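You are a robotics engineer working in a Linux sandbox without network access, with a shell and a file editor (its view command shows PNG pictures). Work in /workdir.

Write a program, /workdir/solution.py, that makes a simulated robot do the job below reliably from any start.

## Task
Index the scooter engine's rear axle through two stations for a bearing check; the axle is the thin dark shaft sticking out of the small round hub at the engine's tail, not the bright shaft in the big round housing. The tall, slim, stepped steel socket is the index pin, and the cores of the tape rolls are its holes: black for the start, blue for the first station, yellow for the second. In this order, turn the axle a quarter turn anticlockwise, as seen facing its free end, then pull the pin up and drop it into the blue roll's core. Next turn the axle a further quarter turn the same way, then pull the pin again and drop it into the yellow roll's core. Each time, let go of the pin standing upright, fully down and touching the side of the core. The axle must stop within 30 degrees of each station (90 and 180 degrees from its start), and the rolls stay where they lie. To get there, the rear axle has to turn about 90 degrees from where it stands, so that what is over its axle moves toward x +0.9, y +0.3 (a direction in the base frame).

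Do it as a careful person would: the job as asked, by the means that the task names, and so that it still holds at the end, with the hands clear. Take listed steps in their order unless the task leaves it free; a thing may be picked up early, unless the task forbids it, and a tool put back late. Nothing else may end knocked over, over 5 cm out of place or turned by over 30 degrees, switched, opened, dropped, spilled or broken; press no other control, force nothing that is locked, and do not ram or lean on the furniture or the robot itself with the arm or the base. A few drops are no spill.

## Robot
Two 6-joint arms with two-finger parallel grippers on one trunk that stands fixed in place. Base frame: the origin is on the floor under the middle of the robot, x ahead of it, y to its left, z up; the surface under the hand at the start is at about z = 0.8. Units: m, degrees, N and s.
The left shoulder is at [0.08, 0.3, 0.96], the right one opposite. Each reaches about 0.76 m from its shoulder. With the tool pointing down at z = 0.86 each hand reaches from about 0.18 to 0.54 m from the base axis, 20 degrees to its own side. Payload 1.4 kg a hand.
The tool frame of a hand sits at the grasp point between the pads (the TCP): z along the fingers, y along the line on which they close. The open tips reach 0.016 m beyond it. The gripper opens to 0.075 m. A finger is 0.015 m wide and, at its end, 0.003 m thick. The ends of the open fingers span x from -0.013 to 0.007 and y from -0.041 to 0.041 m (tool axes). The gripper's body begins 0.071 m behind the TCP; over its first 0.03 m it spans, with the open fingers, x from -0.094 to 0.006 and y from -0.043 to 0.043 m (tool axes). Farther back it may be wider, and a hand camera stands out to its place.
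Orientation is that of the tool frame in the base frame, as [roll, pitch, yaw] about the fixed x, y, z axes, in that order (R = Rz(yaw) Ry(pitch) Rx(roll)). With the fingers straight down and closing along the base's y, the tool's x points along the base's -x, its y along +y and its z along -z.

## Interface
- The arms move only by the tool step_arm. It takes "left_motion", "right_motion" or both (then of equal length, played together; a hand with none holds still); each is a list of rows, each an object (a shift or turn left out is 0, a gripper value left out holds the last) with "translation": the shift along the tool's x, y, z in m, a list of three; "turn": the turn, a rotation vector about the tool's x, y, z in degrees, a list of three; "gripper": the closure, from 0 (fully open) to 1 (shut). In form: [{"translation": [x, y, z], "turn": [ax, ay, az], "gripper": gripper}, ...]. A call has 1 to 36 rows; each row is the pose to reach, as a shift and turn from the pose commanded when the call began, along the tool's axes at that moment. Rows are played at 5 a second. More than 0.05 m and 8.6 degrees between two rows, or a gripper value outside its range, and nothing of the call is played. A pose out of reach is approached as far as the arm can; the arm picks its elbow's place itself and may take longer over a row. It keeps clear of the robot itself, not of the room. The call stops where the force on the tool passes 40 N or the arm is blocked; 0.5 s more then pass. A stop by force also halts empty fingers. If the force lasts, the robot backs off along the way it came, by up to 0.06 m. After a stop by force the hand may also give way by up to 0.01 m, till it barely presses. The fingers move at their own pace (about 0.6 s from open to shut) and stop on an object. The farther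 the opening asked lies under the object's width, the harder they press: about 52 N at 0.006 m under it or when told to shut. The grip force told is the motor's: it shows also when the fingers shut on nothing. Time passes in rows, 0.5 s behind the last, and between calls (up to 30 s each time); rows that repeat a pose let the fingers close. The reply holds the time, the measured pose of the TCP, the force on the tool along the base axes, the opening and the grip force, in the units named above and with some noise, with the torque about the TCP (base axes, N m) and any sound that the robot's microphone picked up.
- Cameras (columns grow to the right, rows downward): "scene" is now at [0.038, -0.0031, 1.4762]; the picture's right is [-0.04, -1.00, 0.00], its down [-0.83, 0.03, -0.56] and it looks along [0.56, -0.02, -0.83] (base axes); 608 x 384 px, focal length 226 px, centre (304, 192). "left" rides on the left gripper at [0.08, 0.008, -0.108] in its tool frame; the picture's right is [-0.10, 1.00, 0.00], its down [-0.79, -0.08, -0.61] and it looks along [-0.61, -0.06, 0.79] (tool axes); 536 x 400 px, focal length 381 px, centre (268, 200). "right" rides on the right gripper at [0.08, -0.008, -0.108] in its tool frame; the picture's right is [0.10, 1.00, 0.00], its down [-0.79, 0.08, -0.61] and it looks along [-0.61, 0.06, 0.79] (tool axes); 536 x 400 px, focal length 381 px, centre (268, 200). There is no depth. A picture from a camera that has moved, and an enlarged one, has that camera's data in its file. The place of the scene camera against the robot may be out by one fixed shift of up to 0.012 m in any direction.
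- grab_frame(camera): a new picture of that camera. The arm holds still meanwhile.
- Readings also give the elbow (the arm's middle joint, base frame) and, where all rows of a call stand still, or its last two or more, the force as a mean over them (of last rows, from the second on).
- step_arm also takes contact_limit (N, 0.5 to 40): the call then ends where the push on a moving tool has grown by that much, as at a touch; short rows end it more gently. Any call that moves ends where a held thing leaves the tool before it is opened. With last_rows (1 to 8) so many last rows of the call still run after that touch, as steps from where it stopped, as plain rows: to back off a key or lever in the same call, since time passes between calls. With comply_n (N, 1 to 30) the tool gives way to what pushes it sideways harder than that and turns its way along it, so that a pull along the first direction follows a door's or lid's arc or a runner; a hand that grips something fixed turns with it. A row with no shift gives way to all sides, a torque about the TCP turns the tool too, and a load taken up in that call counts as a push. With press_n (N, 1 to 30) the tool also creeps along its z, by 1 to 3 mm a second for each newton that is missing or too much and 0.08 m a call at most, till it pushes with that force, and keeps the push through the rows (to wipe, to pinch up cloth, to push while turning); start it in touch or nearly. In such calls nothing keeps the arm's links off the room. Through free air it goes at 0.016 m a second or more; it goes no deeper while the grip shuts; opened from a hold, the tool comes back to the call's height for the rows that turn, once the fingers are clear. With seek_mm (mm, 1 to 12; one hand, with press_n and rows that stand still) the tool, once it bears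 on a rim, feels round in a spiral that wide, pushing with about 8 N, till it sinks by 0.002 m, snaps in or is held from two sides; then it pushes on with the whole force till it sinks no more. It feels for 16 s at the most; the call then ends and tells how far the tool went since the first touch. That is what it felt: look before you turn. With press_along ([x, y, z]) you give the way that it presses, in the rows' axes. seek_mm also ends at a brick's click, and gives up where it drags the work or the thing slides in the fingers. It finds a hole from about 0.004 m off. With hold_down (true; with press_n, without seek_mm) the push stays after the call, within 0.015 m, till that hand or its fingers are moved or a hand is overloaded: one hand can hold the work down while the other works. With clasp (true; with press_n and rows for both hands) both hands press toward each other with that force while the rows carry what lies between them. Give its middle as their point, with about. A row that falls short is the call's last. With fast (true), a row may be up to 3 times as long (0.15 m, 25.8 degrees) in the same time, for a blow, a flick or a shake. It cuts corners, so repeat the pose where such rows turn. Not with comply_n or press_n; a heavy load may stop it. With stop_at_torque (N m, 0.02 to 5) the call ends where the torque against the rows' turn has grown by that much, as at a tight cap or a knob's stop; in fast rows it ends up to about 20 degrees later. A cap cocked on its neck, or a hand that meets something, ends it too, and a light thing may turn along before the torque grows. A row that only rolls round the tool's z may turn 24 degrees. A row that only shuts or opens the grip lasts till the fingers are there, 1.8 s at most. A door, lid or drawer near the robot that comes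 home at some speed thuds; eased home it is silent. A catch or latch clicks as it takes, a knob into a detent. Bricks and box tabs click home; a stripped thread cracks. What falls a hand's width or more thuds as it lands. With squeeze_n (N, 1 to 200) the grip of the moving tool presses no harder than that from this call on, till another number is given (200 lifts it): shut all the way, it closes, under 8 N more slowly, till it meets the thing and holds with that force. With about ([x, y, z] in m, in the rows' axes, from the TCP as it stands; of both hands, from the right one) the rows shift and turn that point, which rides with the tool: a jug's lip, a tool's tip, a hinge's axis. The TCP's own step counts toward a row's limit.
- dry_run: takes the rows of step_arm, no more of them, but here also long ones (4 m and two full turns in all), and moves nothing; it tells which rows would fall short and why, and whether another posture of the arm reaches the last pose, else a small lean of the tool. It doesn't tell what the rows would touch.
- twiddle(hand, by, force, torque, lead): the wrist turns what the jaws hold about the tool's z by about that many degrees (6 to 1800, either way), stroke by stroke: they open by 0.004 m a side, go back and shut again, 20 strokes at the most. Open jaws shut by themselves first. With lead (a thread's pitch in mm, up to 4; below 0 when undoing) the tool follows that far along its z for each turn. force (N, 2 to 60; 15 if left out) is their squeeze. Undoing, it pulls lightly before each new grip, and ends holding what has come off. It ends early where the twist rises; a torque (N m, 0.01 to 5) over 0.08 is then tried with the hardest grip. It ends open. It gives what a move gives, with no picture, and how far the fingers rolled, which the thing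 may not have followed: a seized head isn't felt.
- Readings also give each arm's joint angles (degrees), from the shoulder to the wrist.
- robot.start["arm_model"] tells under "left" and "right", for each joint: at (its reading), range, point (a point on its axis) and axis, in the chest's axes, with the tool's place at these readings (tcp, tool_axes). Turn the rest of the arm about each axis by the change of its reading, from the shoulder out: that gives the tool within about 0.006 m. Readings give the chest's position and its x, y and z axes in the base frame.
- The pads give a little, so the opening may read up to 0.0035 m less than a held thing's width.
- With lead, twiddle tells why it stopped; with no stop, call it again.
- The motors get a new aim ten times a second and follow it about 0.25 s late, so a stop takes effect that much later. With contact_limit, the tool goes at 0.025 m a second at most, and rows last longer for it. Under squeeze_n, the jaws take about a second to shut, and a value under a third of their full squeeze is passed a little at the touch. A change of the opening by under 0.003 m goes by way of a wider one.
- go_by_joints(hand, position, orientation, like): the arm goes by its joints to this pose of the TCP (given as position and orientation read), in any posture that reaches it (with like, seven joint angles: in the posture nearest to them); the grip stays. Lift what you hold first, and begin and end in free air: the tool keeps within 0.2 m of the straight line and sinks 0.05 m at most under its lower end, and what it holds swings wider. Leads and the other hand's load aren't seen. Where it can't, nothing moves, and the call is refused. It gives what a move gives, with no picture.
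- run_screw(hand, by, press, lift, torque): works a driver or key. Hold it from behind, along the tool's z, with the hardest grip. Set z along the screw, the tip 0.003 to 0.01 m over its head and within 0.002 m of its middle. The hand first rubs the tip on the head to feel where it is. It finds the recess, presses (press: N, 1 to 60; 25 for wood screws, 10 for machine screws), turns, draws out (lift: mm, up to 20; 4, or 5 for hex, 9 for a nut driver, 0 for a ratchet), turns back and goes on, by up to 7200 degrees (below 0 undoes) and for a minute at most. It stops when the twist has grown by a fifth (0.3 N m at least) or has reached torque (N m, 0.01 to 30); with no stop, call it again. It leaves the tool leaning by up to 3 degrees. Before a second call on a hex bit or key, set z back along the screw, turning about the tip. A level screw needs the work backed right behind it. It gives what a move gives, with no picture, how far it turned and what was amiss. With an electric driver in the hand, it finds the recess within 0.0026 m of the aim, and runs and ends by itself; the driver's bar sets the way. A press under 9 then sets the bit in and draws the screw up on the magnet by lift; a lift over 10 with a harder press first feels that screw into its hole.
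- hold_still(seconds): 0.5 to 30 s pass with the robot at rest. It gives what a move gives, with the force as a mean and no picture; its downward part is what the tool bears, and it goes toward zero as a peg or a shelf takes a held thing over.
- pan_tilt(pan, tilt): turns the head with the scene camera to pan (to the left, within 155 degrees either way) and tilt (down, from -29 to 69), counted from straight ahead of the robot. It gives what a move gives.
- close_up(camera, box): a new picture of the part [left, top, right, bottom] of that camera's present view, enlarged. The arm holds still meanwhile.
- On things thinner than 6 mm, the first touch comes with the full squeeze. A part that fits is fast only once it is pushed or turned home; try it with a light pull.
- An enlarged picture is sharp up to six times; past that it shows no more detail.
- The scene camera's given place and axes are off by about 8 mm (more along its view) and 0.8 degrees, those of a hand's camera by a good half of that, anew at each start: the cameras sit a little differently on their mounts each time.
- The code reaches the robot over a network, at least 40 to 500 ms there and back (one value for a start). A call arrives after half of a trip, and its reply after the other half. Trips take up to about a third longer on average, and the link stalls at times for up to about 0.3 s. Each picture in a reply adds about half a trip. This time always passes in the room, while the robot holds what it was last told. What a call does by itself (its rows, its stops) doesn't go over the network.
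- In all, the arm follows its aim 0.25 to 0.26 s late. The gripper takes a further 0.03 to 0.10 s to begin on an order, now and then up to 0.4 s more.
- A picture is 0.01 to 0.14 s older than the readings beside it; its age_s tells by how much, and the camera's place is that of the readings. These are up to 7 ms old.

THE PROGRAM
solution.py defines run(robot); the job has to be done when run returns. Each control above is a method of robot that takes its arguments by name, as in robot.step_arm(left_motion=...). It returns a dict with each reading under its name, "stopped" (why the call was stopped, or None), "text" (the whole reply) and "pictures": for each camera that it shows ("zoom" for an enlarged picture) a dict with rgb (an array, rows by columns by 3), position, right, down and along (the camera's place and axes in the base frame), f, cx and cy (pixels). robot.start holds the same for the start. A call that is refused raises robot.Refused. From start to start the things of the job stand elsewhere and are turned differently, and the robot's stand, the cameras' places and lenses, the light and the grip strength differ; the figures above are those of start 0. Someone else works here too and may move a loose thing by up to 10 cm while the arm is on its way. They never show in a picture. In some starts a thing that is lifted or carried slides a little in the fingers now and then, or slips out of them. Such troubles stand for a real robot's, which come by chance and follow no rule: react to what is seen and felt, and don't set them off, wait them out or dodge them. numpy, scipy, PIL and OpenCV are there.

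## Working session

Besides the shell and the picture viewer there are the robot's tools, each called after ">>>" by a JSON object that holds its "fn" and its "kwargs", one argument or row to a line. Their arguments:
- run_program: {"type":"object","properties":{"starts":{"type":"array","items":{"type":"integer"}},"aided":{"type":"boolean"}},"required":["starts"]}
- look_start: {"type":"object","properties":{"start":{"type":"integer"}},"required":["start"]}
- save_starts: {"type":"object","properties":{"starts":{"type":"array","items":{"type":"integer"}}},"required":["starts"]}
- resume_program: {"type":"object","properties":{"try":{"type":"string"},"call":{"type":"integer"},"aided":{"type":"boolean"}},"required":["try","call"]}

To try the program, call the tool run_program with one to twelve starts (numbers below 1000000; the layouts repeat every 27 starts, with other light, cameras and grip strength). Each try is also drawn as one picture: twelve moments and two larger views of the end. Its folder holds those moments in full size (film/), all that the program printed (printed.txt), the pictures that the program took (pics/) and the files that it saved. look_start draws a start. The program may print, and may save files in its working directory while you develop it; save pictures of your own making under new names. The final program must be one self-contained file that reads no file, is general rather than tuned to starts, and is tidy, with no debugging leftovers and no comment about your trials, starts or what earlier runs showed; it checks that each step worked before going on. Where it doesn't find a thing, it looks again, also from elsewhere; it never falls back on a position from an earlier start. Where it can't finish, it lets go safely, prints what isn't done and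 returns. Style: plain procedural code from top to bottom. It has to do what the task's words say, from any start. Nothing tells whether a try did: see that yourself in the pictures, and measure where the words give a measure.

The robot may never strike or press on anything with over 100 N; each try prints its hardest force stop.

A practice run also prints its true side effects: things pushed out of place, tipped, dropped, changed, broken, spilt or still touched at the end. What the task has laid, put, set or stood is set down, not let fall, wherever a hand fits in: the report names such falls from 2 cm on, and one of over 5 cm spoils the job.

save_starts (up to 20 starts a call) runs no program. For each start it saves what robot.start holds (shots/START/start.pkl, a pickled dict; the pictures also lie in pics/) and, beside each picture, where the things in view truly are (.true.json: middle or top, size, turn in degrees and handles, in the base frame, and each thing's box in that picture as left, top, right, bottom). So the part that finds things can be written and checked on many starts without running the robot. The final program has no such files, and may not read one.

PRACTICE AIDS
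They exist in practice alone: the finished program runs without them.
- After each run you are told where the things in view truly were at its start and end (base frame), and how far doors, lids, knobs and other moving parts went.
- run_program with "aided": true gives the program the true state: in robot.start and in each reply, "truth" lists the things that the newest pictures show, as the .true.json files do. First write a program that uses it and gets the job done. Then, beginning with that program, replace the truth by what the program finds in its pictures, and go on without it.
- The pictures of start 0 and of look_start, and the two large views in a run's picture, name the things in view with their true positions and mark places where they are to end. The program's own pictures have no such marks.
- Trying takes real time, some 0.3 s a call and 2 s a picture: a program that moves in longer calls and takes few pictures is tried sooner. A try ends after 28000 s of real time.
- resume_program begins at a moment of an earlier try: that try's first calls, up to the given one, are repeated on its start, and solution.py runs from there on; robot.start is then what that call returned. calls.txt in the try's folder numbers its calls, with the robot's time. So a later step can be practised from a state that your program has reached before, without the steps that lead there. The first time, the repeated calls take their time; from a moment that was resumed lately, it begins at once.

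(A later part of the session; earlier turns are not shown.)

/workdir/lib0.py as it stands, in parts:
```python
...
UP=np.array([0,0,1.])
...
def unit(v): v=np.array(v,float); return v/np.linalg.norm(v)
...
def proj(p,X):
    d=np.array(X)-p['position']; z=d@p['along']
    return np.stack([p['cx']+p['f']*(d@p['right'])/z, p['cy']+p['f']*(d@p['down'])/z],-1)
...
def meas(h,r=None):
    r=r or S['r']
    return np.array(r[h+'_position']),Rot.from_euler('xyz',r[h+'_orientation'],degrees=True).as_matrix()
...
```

View /workdir/my/a.png

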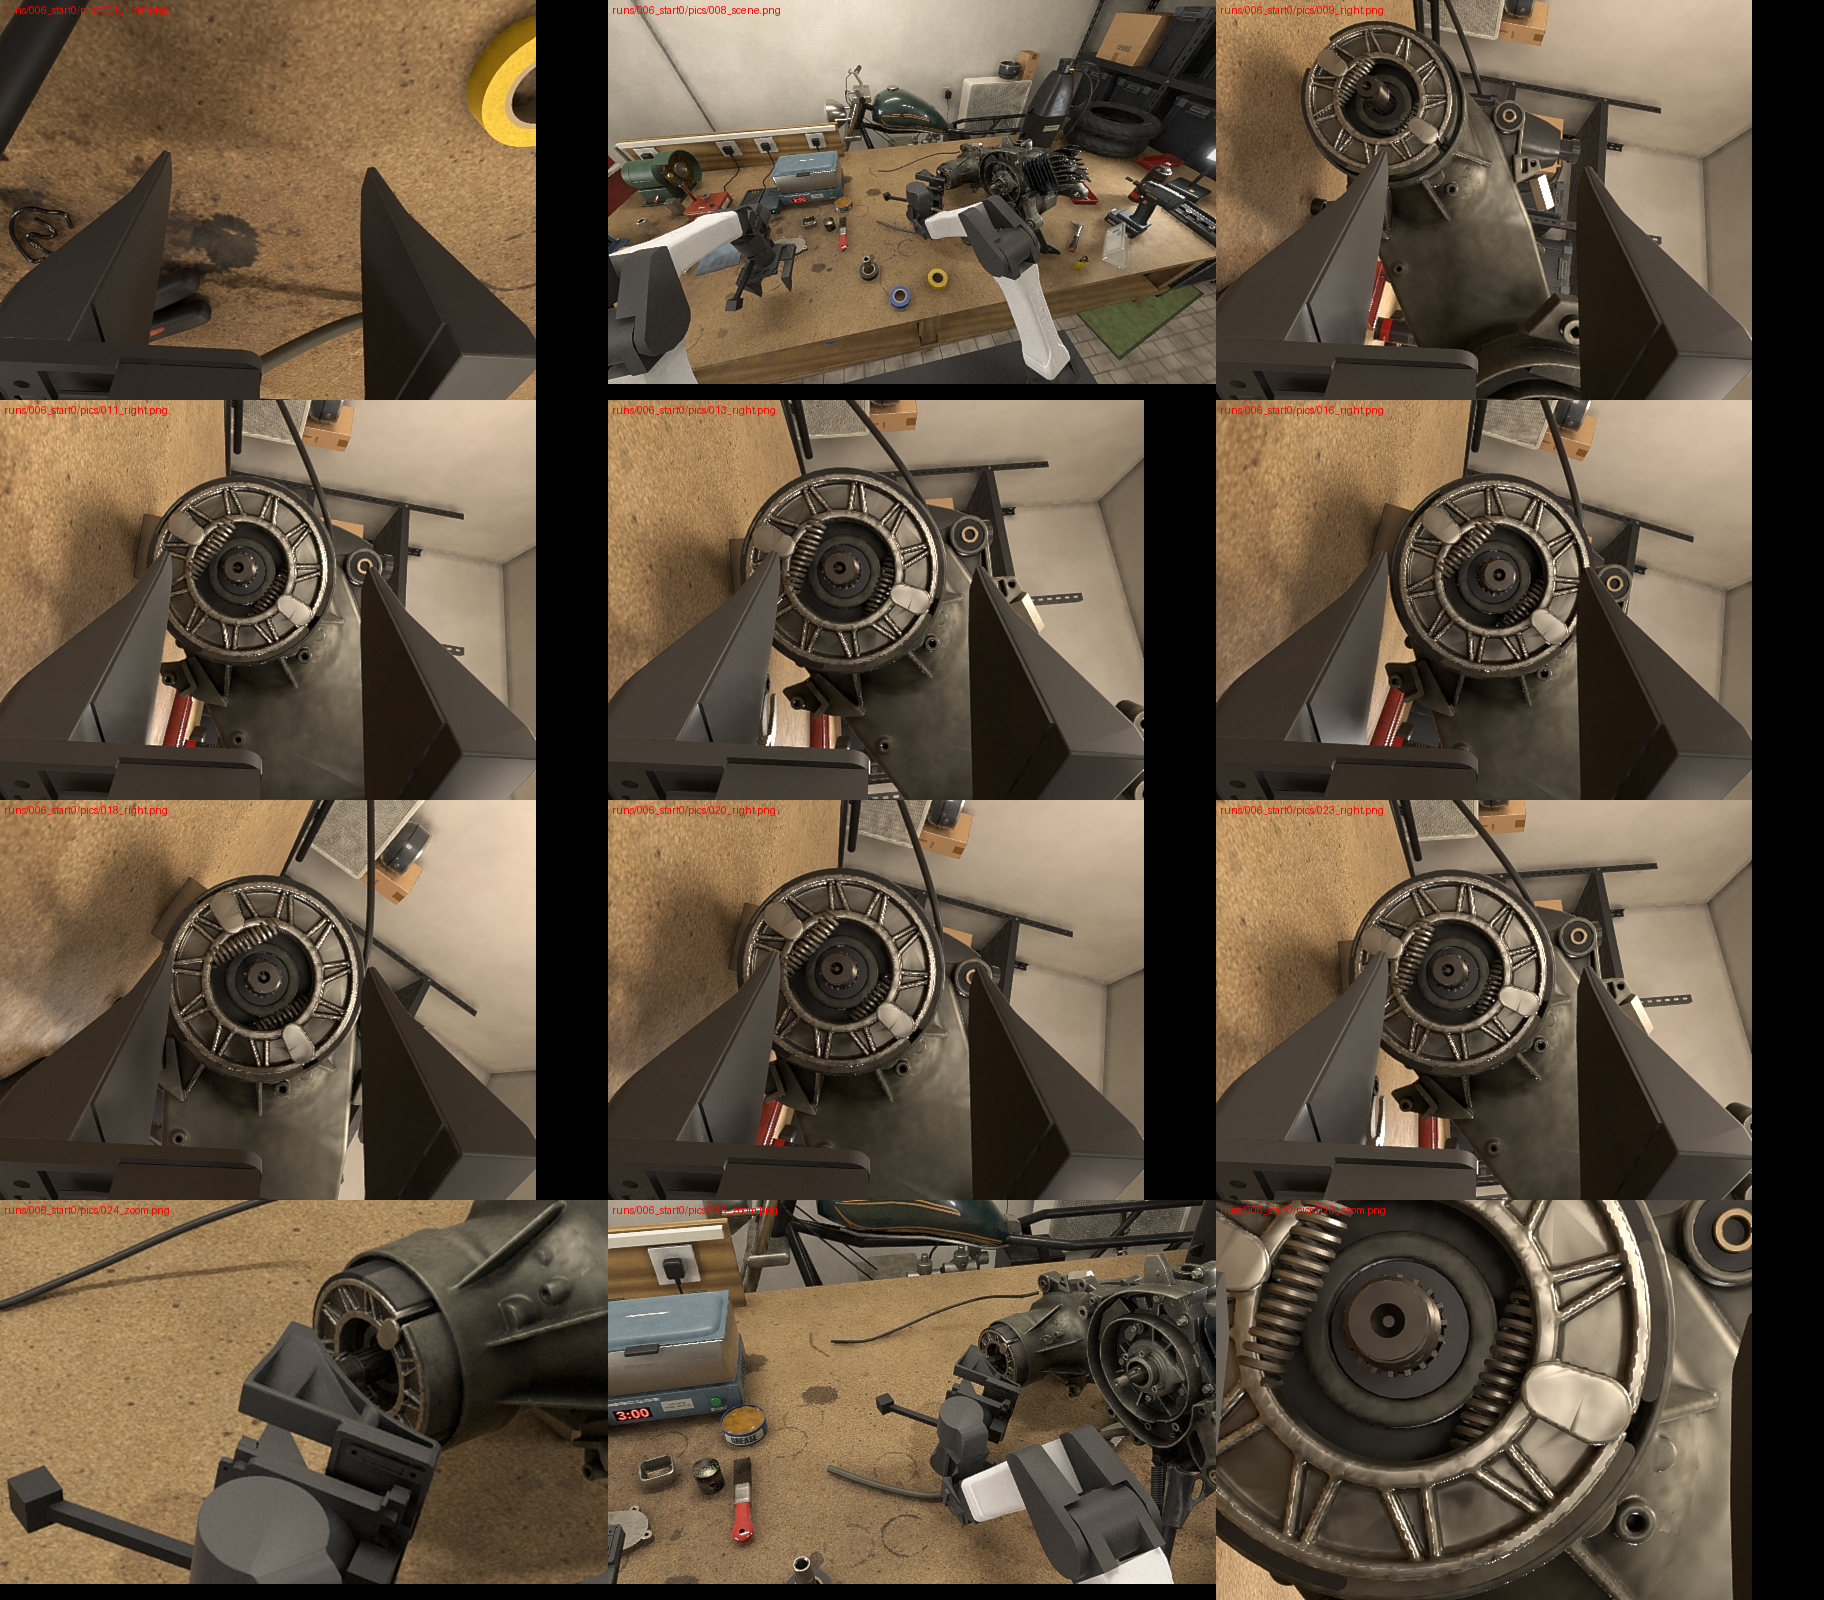

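```bash
cd /workdir; cat > t1.py <<'E'
from lib0 import *
from PIL import Image
im=Image.open('runs/006_start0/pics/018_right.png').convert('RGB').crop((145,60,385,300)).resize((960,960),Image.BICUBIC)
z=Image.open('runs/004_start1/pics/003_zoom.png').convert('RGB').crop((180,0,500,384)).resize((800,960),Image.BICUBIC)
M=Image.new('RGB',(1760,960)); M.paste(im,(0,0)); M.paste(z,(960,0)); M.save('my/a.png')
print(open('runs/006_start0/pics/018_right.json').read())
E
python3 t1.py
```

```text
{"position": [0.6927, -0.1021, 0.8974], "right": [0.5816, 0.2576, 0.7716], "down": [-0.7466, -0.2075, 0.6321], "along": [0.3229, -0.9437, 0.0717], "f": 381.3, "cx": 268.0, "cy": 200.0, "age_s": 0.132}
```

View /workdir/my/a.png

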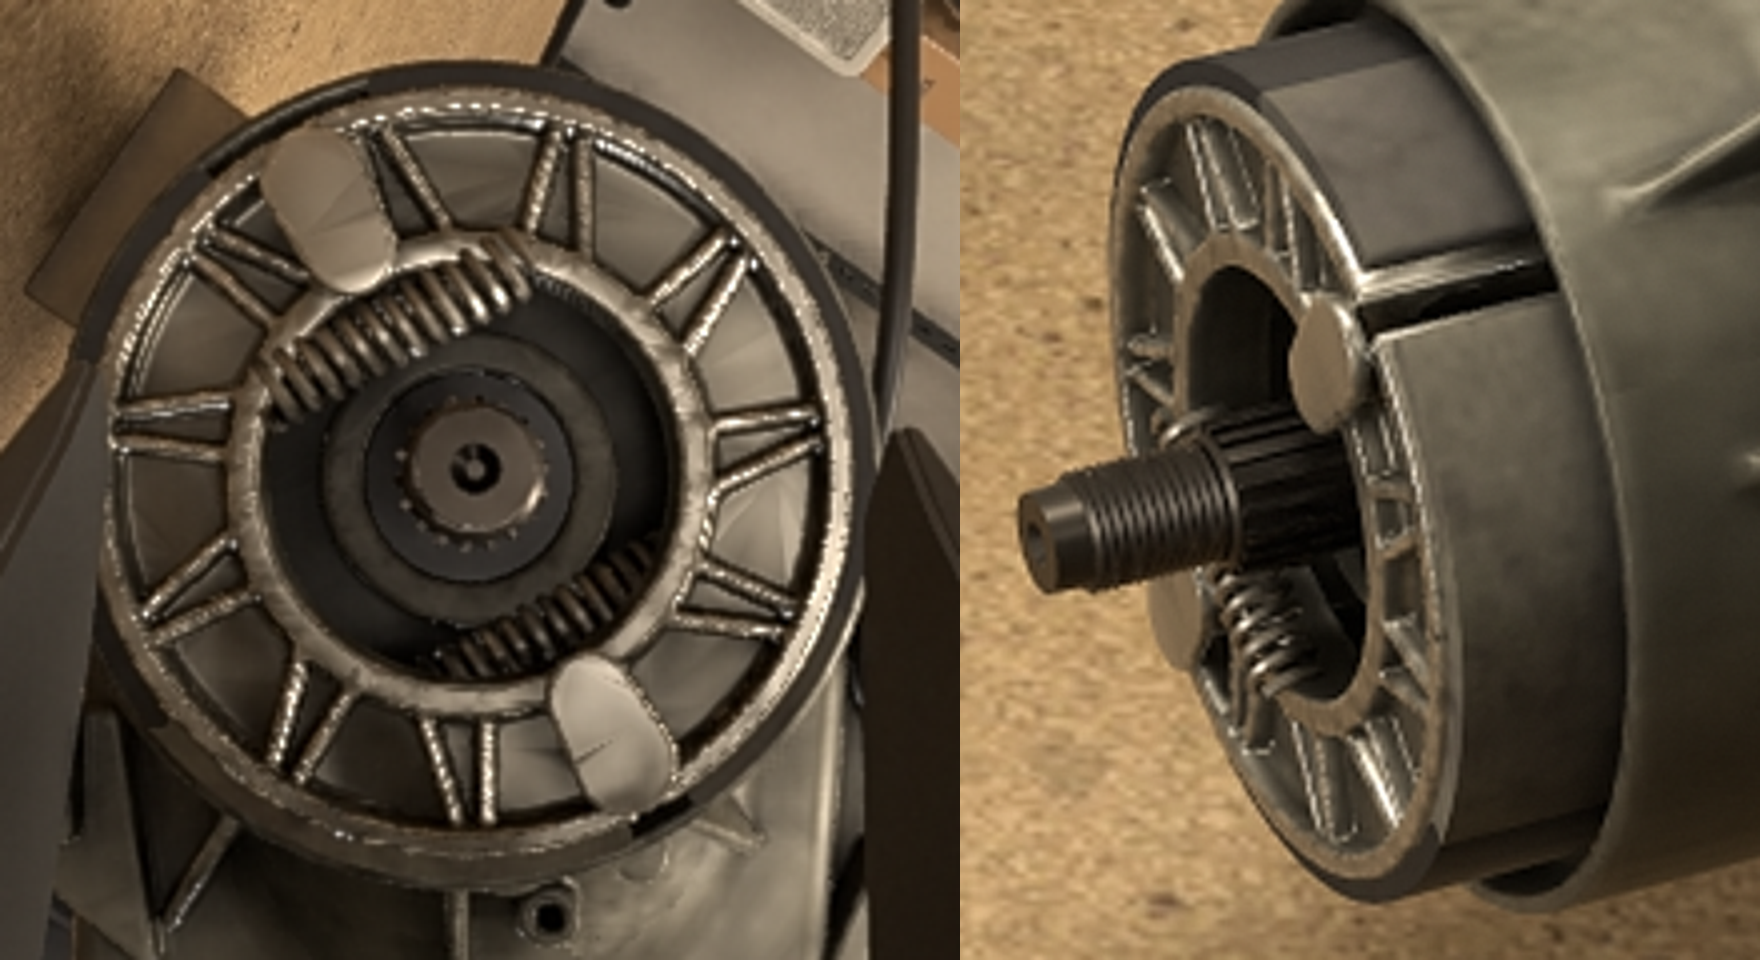

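```bash
cd /workdir; cat > dev.py <<'E'
from lib0 import *
from PIL import Image
from scipy.optimize import least_squares, minimize
from scipy import ndimage as ndi
import glob, pickle, os, sys
def load(f):
    f=f[:-4] if f.endswith('.png') else f
    p=json.load(open(f+'.json')); p={k:(np.array(v) if isinstance(v,list) else v) for k,v in p.items()}
    p['rgb']=np.array(Image.open(f+'.png').convert('RGB')); return p
def circle(c,a,r,n=90,lo=0,hi=360):
    u=unit(np.cross(a,UP)) if abs(a[2])<0.9 else unit(np.cross(a,[0,1,0])); w=np.cross(u,a); t=np.radians(np.linspace(lo,hi,n,endpoint=False))
    return c+r*(np.cos(t)[:,None]*w+np.sin(t)[:,None]*u)
def draw(p,curves,k=3,gamma=1.0):
    im=cv2.resize((255*(p['rgb']/255.)**gamma).astype(np.uint8),None,fx=k,fy=k,interpolation=cv2.INTER_CUBIC)
    for C in curves:
        for u,v in (proj(p,C) if np.shape(C)[-1]==3 else C): cv2.circle(im,(int(u*k),int(v*k)),1,(0,255,0),-1)
    return im
E
cat > t1.py <<'E'
from dev import *
p=load('runs/004_start1/pics/003_zoom'); a=unit([-0.326,0.945,0])
# hand-picked points in the x2.5 crop
def P(l): return np.array([[(x-960)/2.5+180,y/2.5] for x,y in l])
rim=P([(1200,87),(1150,110),(1120,175),(1113,260),(1122,380),(1215,720),(1280,828),(1340,870),(1400,850),(1440,760),(1445,660),(1420,500),(1385,350),(1330,215),(1260,115)])
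hole=P([(1232,266),(1198,300),(1188,370),(1275,300),(1365,560),(1365,640),(1325,703),(1290,690)])
tip=P([(1032,491),(1018,520),(1027,565),(1048,592),(1058,570),(1050,520)])
c0=np.array([0.708,-0.087,0.909]); dist=np.linalg.norm(c0-p['position'])
def back(uv,c):
    d=p['along']+np.outer((uv[:,0]-p['cx'])/p['f'],p['right'])+np.outer((uv[:,1]-p['cy'])/p['f'],p['down'])
    t=((c-p['position'])@a)/(d@a); return np.linalg.norm(p['position']+d*t[:,None]-c,axis=1)
def f(x):
    c=x[:3]
    return np.r_[back(rim,c)-x[3],back(hole,c)-x[4],back(tip,c+a*x[6])-x[5],np.linalg.norm(c-p['position'])-dist]*1000
s=least_squares(f,np.r_[c0,0.05,0.028,0.0065,0.033],x_scale=1e-3); print(s.x,s.fun.round(1))
c=s.x[:3]; L=s.x[6]
Image.fromarray(draw(p,[circle(c,a,r) for r in (s.x[3],s.x[4],0.055)]+[circle(c+a*L,a,s.x[5],20),circle(c+a*(L-0.005),a,0.008,20),circle(c+a*(L-0.024),a,0.0097,20),circle(c-a*0.022,a,0.062)],gamma=0.7)).save('my/a.png')
E
python3 t1.py
```

```text
[ 0.7085 -0.0841  0.9091  0.0508  0.0279  0.0068  0.0313] [-0.7  0.2  1.7  1.4  0.3 -0.2 -0.4 -1.3 -1.3  0.7  1.1 -1.1 -0.1 -0.1 -0.2 -0.2 -0.6 -0.8 -0.7  1.1  1.3  0.1 -0.1 -0.4 -0.1  0.3 -0.1  0.1  0.3 -0. ]
```

View /workdir/my/a.png

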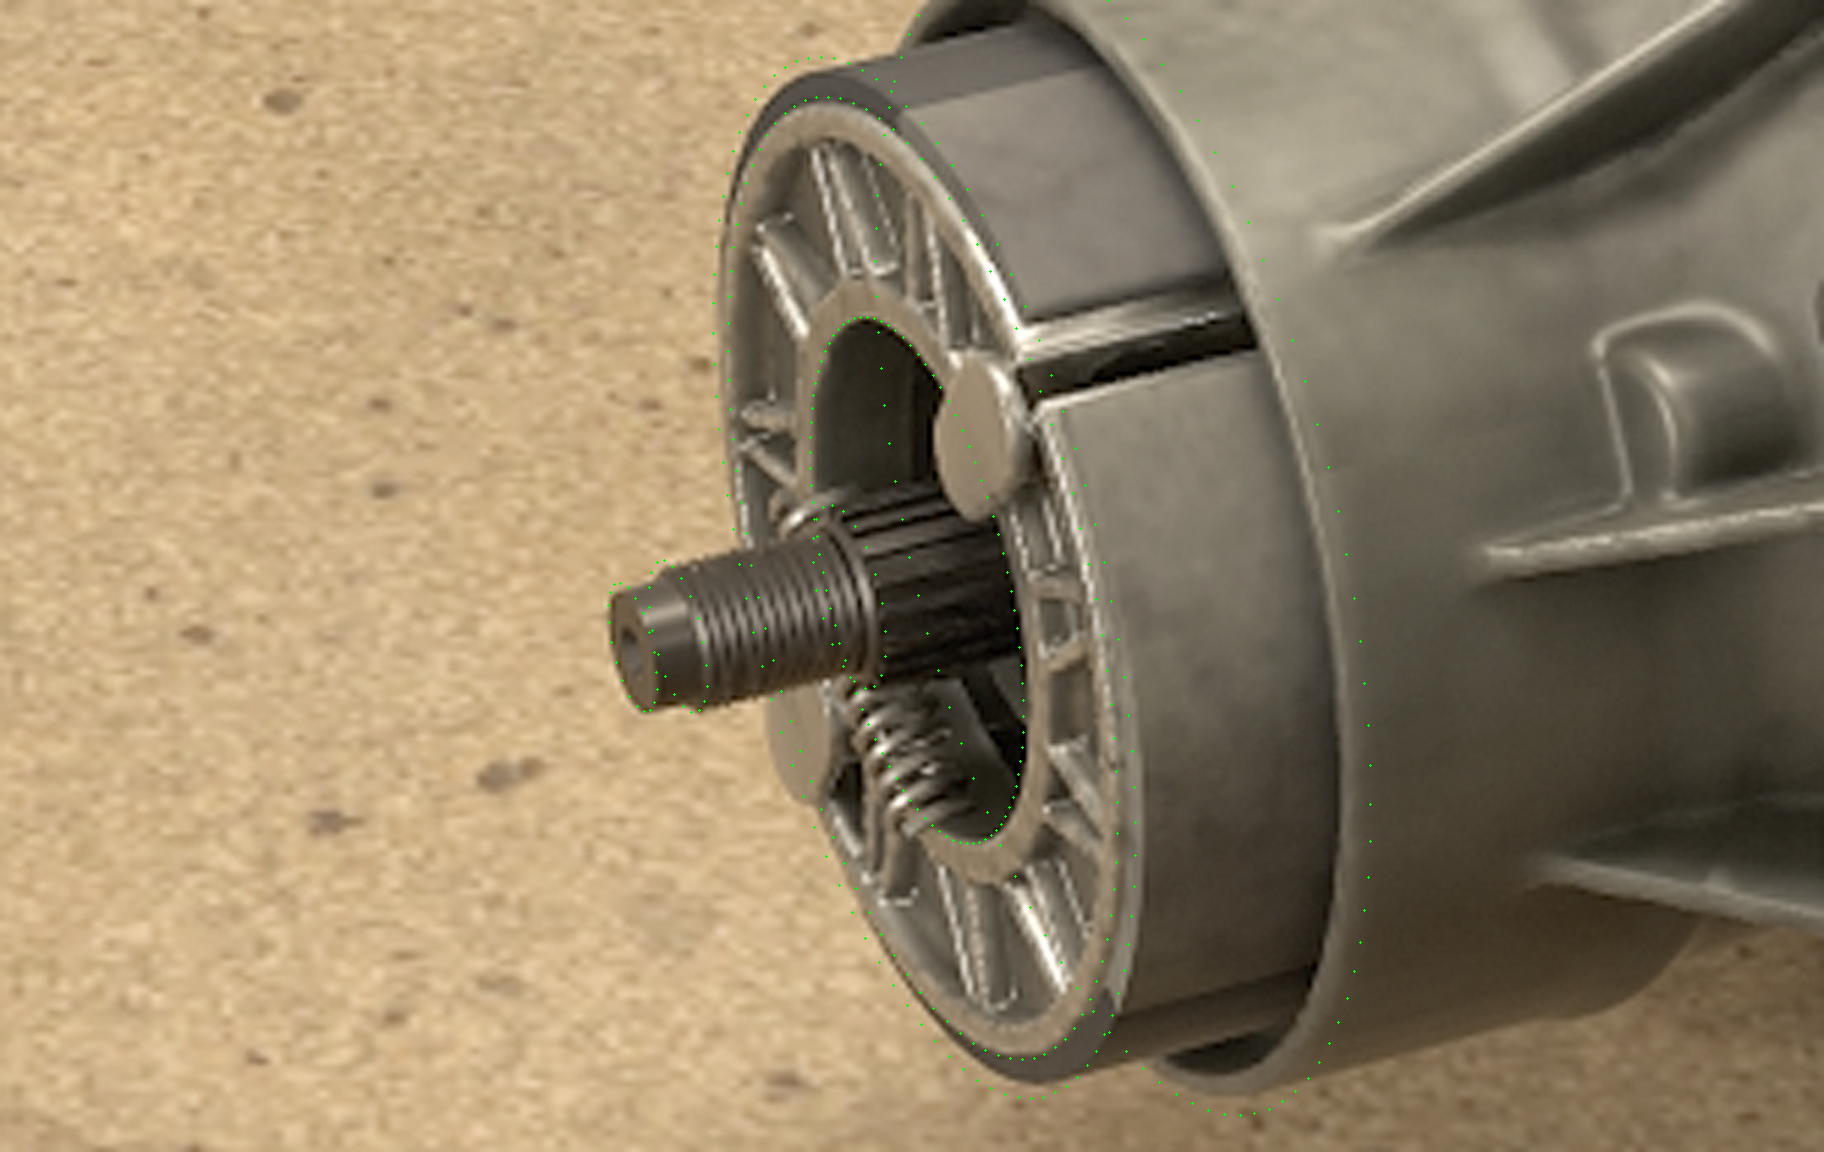

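```bash
cd /workdir; cat > t1.py <<'E'
from dev import *
import matplotlib; matplotlib.use('Agg')
import matplotlib.pyplot as plt
E
python3 t1.py; cat > t1.py <<'E'
from dev import *
z=Image.open('runs/006_start0/pics/026_zoom.png').convert('RGB').crop((100,50,260,200)).resize((960,900),Image.BICUBIC)
g=np.array(z).astype(float); g=np.clip((g-20)*3,0,255).astype(np.uint8)
p=load('runs/006_start0/pics/018_right'); G=p['rgb'].mean(2)
cx,cy=145+468/4,60+473/4
r=np.arange(0,110,0.25); t=np.radians(np.arange(0,360,0.5))
pol=ndi.map_coordinates(G,[cy-0.5+r[:,None]*np.sin(t),cx-0.5+r[:,None]*np.cos(t)],order=1)
M=np.zeros((900,960+720,3),np.uint8); M[:,:960]=g; M[:440,960:]=pol[...,None].clip(0,255)
m=np.median(pol,1)
for i,v in enumerate(m): cv2.circle(M,(960+int(v*4),450+i),1,(255,255,0),-1)
Image.fromarray(M).save('my/a.png')
d=np.gradient(m)
for i in range(1,len(d)-1):
    if abs(d[i])>1.2 and abs(d[i])>=abs(d[i-1]) and abs(d[i])>abs(d[i+1]): print(r[i],d[i].round(1))
E
python3 t1.py
```

```text
1.5 -2.9
3.25 -2.5
4.0 5.0
4.5 -2.6
6.25 6.9
9.0 2.1
15.25 -5.1
25.75 -2.4
26.75 -2.3
27.5 4.2
28.5 1.5
35.25 -2.5
36.0 -2.3
37.75 -2.3
53.25 9.8
54.25 9.6
55.5 3.6
57.0 -4.0
57.75 -2.9
58.25 -4.3
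60.0 -5.2
60.5 -5.3
61.0 -5.1
63.0 4.1
64.75 1.4
83.5 1.7
85.25 -10.5
87.25 1.7
89.25 6.3
90.75 10.8
92.25 -5.6
93.75 1.6
95.75 -7.0
96.5 -6.8
101.25 1.6
103.0 3.6Traceback (most recent call last):
  File "/workdir/t1.py", line 2, in <module>
    import matplotlib; matplotlib.use('Agg')
    ^^^^^^^^^^^^^^^^^
ModuleNotFoundError: No module named 'matplotlib'
```

View /workdir/my/a.png

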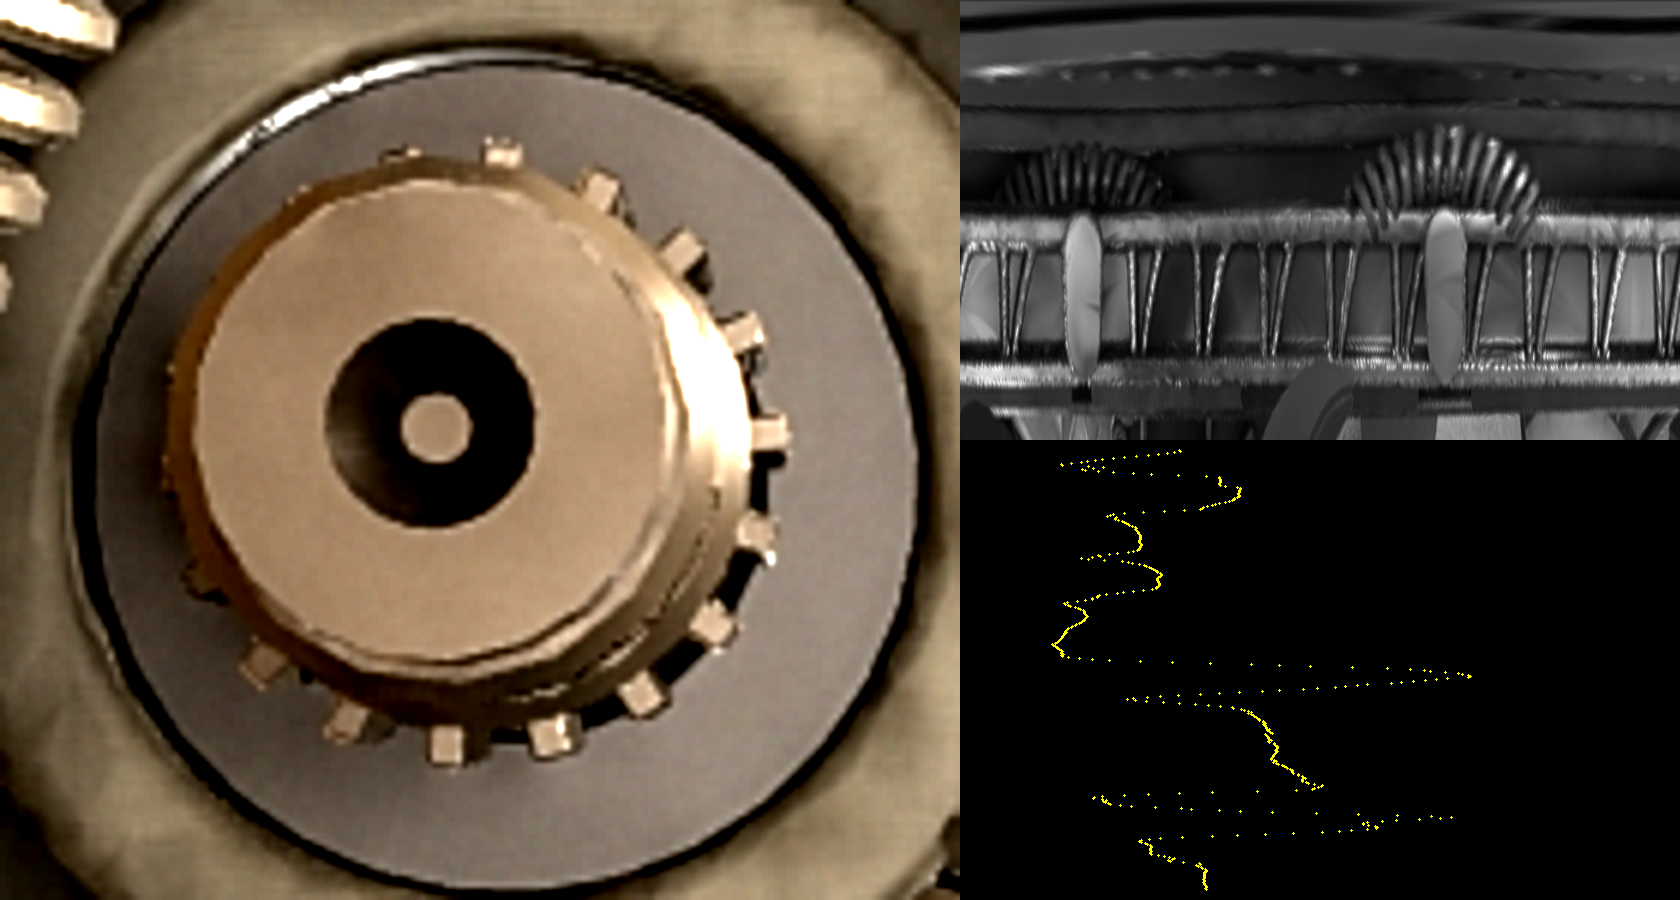

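```bash
cd /workdir; cat > t1.py <<'E'
from dev import *
Ss=sorted(int(x) for x in os.listdir('shots') if os.path.exists(f'shots/{x}/start.pkl'))
M=Image.new('RGB',(6*300,10*130))
k=0
for h in ('left','right'):
  for s in Ss[:30]:
    im=Image.open(f'shots/{s}/pics/000_{h}.png').convert('RGB').crop((120,120,420,250)); M.paste(im,((k%6)*300,(k//6)*130)); k+=1
  k=30
M.save('my/a.png')
E
python3 t1.py
```

```text
(no output)
```

View /workdir/my/a.png

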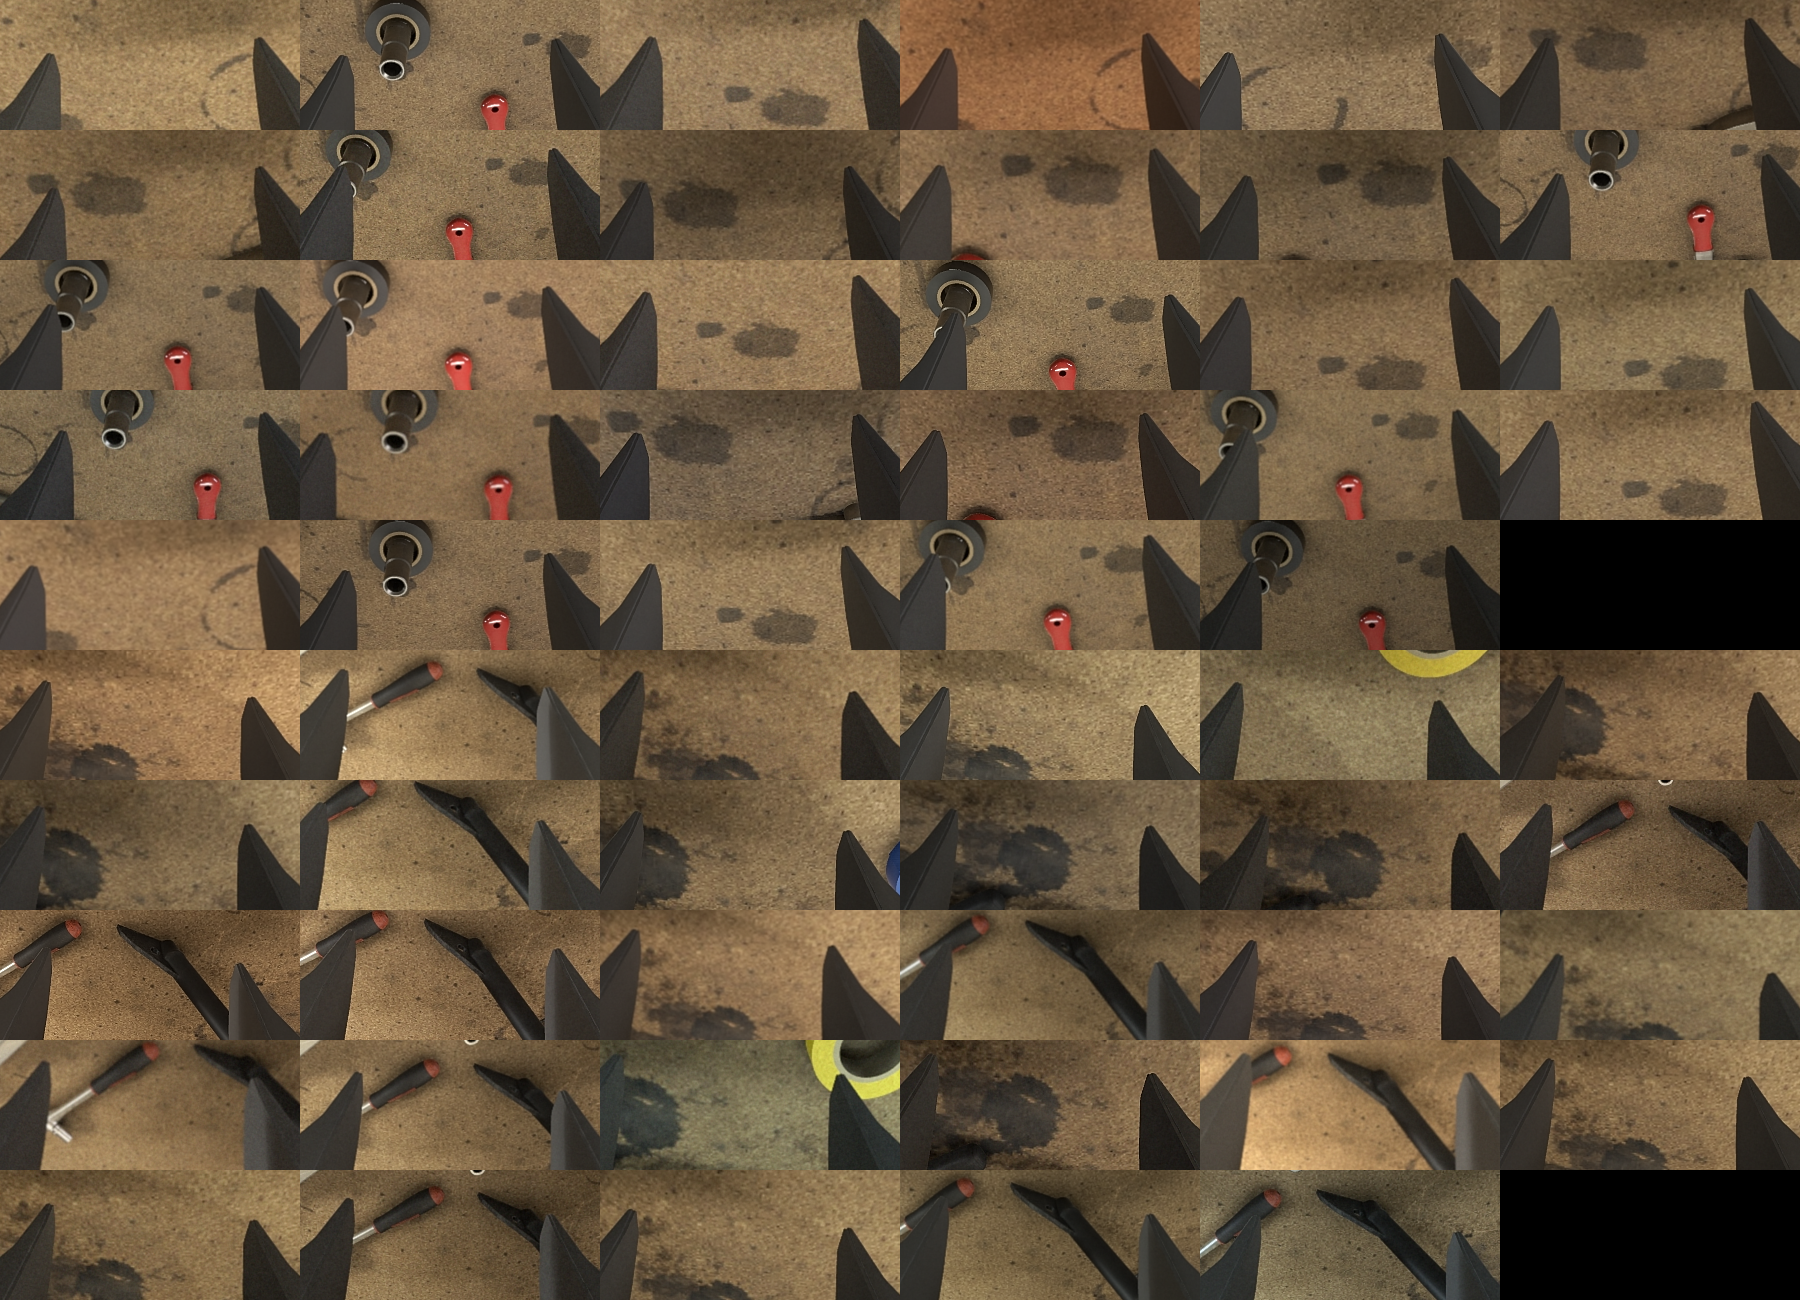

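```bash
cd /workdir; cat > t1.py <<'E'
from dev import *
d=pickle.load(open('shots/0/start.pkl','rb'))
for h in ('left','right'):
    p=d['pictures'][h]; P,R=meas(h,d)
    q={k:R.T@p[k] for k in ('right','down','along')}; q['position']=R.T@(p['position']-P); print(h,q)
h='left'; p=d['pictures'][h]; P,R=meas(h,d)
for k in ('right','down','along'): p[k]=R.T@p[k]
p['position']=R.T@(p['position']-P)
rgb=cv2.GaussianBlur(p['rgb'].astype(np.float32),(0,0),0.7); m=(rgb[...,0]-rgb[...,2])<32
n,lab=cv2.connectedComponents(m.astype(np.uint8))
def ray(u,v): return p['along']+(u-p['cx'])/p['f']*p['right']+(v-p['cy'])/p['f']*p['down']
def hit(u,v,i,val): r=ray(u,v); return p['position']+r*(val-p['position'][i])/r[i]
for seed,s in (((230,160),-1),((230,400),1)):
    f=lab==lab[seed]; top=np.where(f[:, seed[1]-40:seed[1]+40].any(1))[0][0]
    print('top',top)
    for v in list(range(top,top+20,3))+list(range(top+20,top+125,12)):
        us=np.where(f[v, (0 if s<0 else 340):(200 if s<0 else 536)])[0]+(0 if s<0 else 340)
        inner,outer=(us.max()+1,us.min()) if s<0 else (us.min(),us.max()+1)
        print(v,inner,outer,(hit(inner,v+.5,1,s*0.0375)*1000).round(1),(hit(outer,v+.5,0,0.006)*1000).round(1))
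Image.fromarray(p['rgb']).crop((100,130,460,330)).resize((1440,800),Image.BICUBIC).point(lambda v:min(255,int(255*(v/255)**0.6))).save('my/a.png')
E
python3 t1.py
```

```text
left {'right': array([-0.0976,  0.9952, -0.0011]), 'down': array([-0.7878, -0.0779, -0.611 ]), 'along': array([-0.6081, -0.0588,  0.7916]), 'position': array([ 0.0792,  0.0072, -0.1084])}
right {'right': array([ 0.0972,  0.9953, -0.0013]), 'down': array([-0.7877,  0.0761, -0.6115]), 'along': array([-0.6085,  0.0604,  0.7913]), 'position': array([ 0.0794, -0.0077, -0.1082])}
top 174
174 172 167 [  1.1 -37.5  14.1] [  6.  -36.6   6.8]
177 174 165 [ -1.1 -37.5  15.3] [  6.  -37.    4.9]
180 175 163 [ -2.6 -37.5  15.4] [  6.  -37.3   3.1]
183 176 161 [ -4.1 -37.5  15.5] [  6.  -37.6   1.3]
186 177 159 [ -5.7 -37.5  15.6] [  6.  -37.9  -0.5]
189 178 156 [ -7.2 -37.5  15.7] [  6.  -38.6  -2.2]
192 179 154 [ -8.8 -37.5  15.9] [  6.  -38.9  -3.9]
194 179 153 [ -9.3 -37.5  15.2] [  6.  -38.9  -5. ]
206 180 144 [-13.2 -37.5  12.3] [  6.  -40.4 -11.3]
218 180 136 [-16.3 -37.5   8.3] [  6.  -41.4 -17.2]
230 180 104 [-19.2 -37.5   4.4] [  6.  -50.2 -21.8]
242 182 109 [-24.  -37.5   2.6] [  6.  -46.7 -27.4]
254 181 99 [-26.  -37.5  -2.2] [  6.  -48.  -32.2]
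266 180 87 [-27.9 -37.5  -6.8] [  6.  -49.8 -36.5]
278 180 75 [-30.6 -37.5 -10.5] [  6.  -51.5 -40.7]
290 179 62 [-32.4 -37.5 -14.9] [  6.  -53.4 -44.5]
top 158
158 378 381 [ 8.9 37.5  1.3] [ 6.  39.7  5.6]
161 375 385 [ 5.6 37.5  4.7] [ 6.  40.6  3.5]
164 375 387 [ 4.5 37.5  4.4] [ 6.  40.8  1.5]
167 375 389 [ 3.5 37.5  4. ] [ 6.  41.  -0.4]
170 375 392 [ 2.5 37.5  3.7] [ 6.  41.5 -2.3]
173 374 395 [ 0.6 37.5  4.7] [ 6.  42.  -4.1]
176 374 397 [-0.5 37.5  4.3] [ 6.  42.2 -5.9]
178 374 399 [-1.2 37.5  4.1] [ 6.  42.5 -7.1]
190 374 409 [-5.5 37.5  2.7] [  6.   43.7 -13.8]
202 376 419 [-7.9 37.5 -1.3] [  6.   44.8 -19.9]
214 377 436 [-11.3  37.5  -4. ] [  6.   47.7 -25.8]
226 379 450 [-13.5  37.5  -7.9] [  6.   49.6 -31.1]
238 380 465 [-16.8  37.5 -10.5] [  6.   51.6 -36. ]
250 382 480 [-19.   37.5 -14.2] [  6.   53.5 -40.5]
262 384 496 [-21.2  37.5 -17.9] [  6.   55.4 -44.8]
274 386 511 [-23.2  37.5 -21.4] [  6.   57.  -48.7]
```

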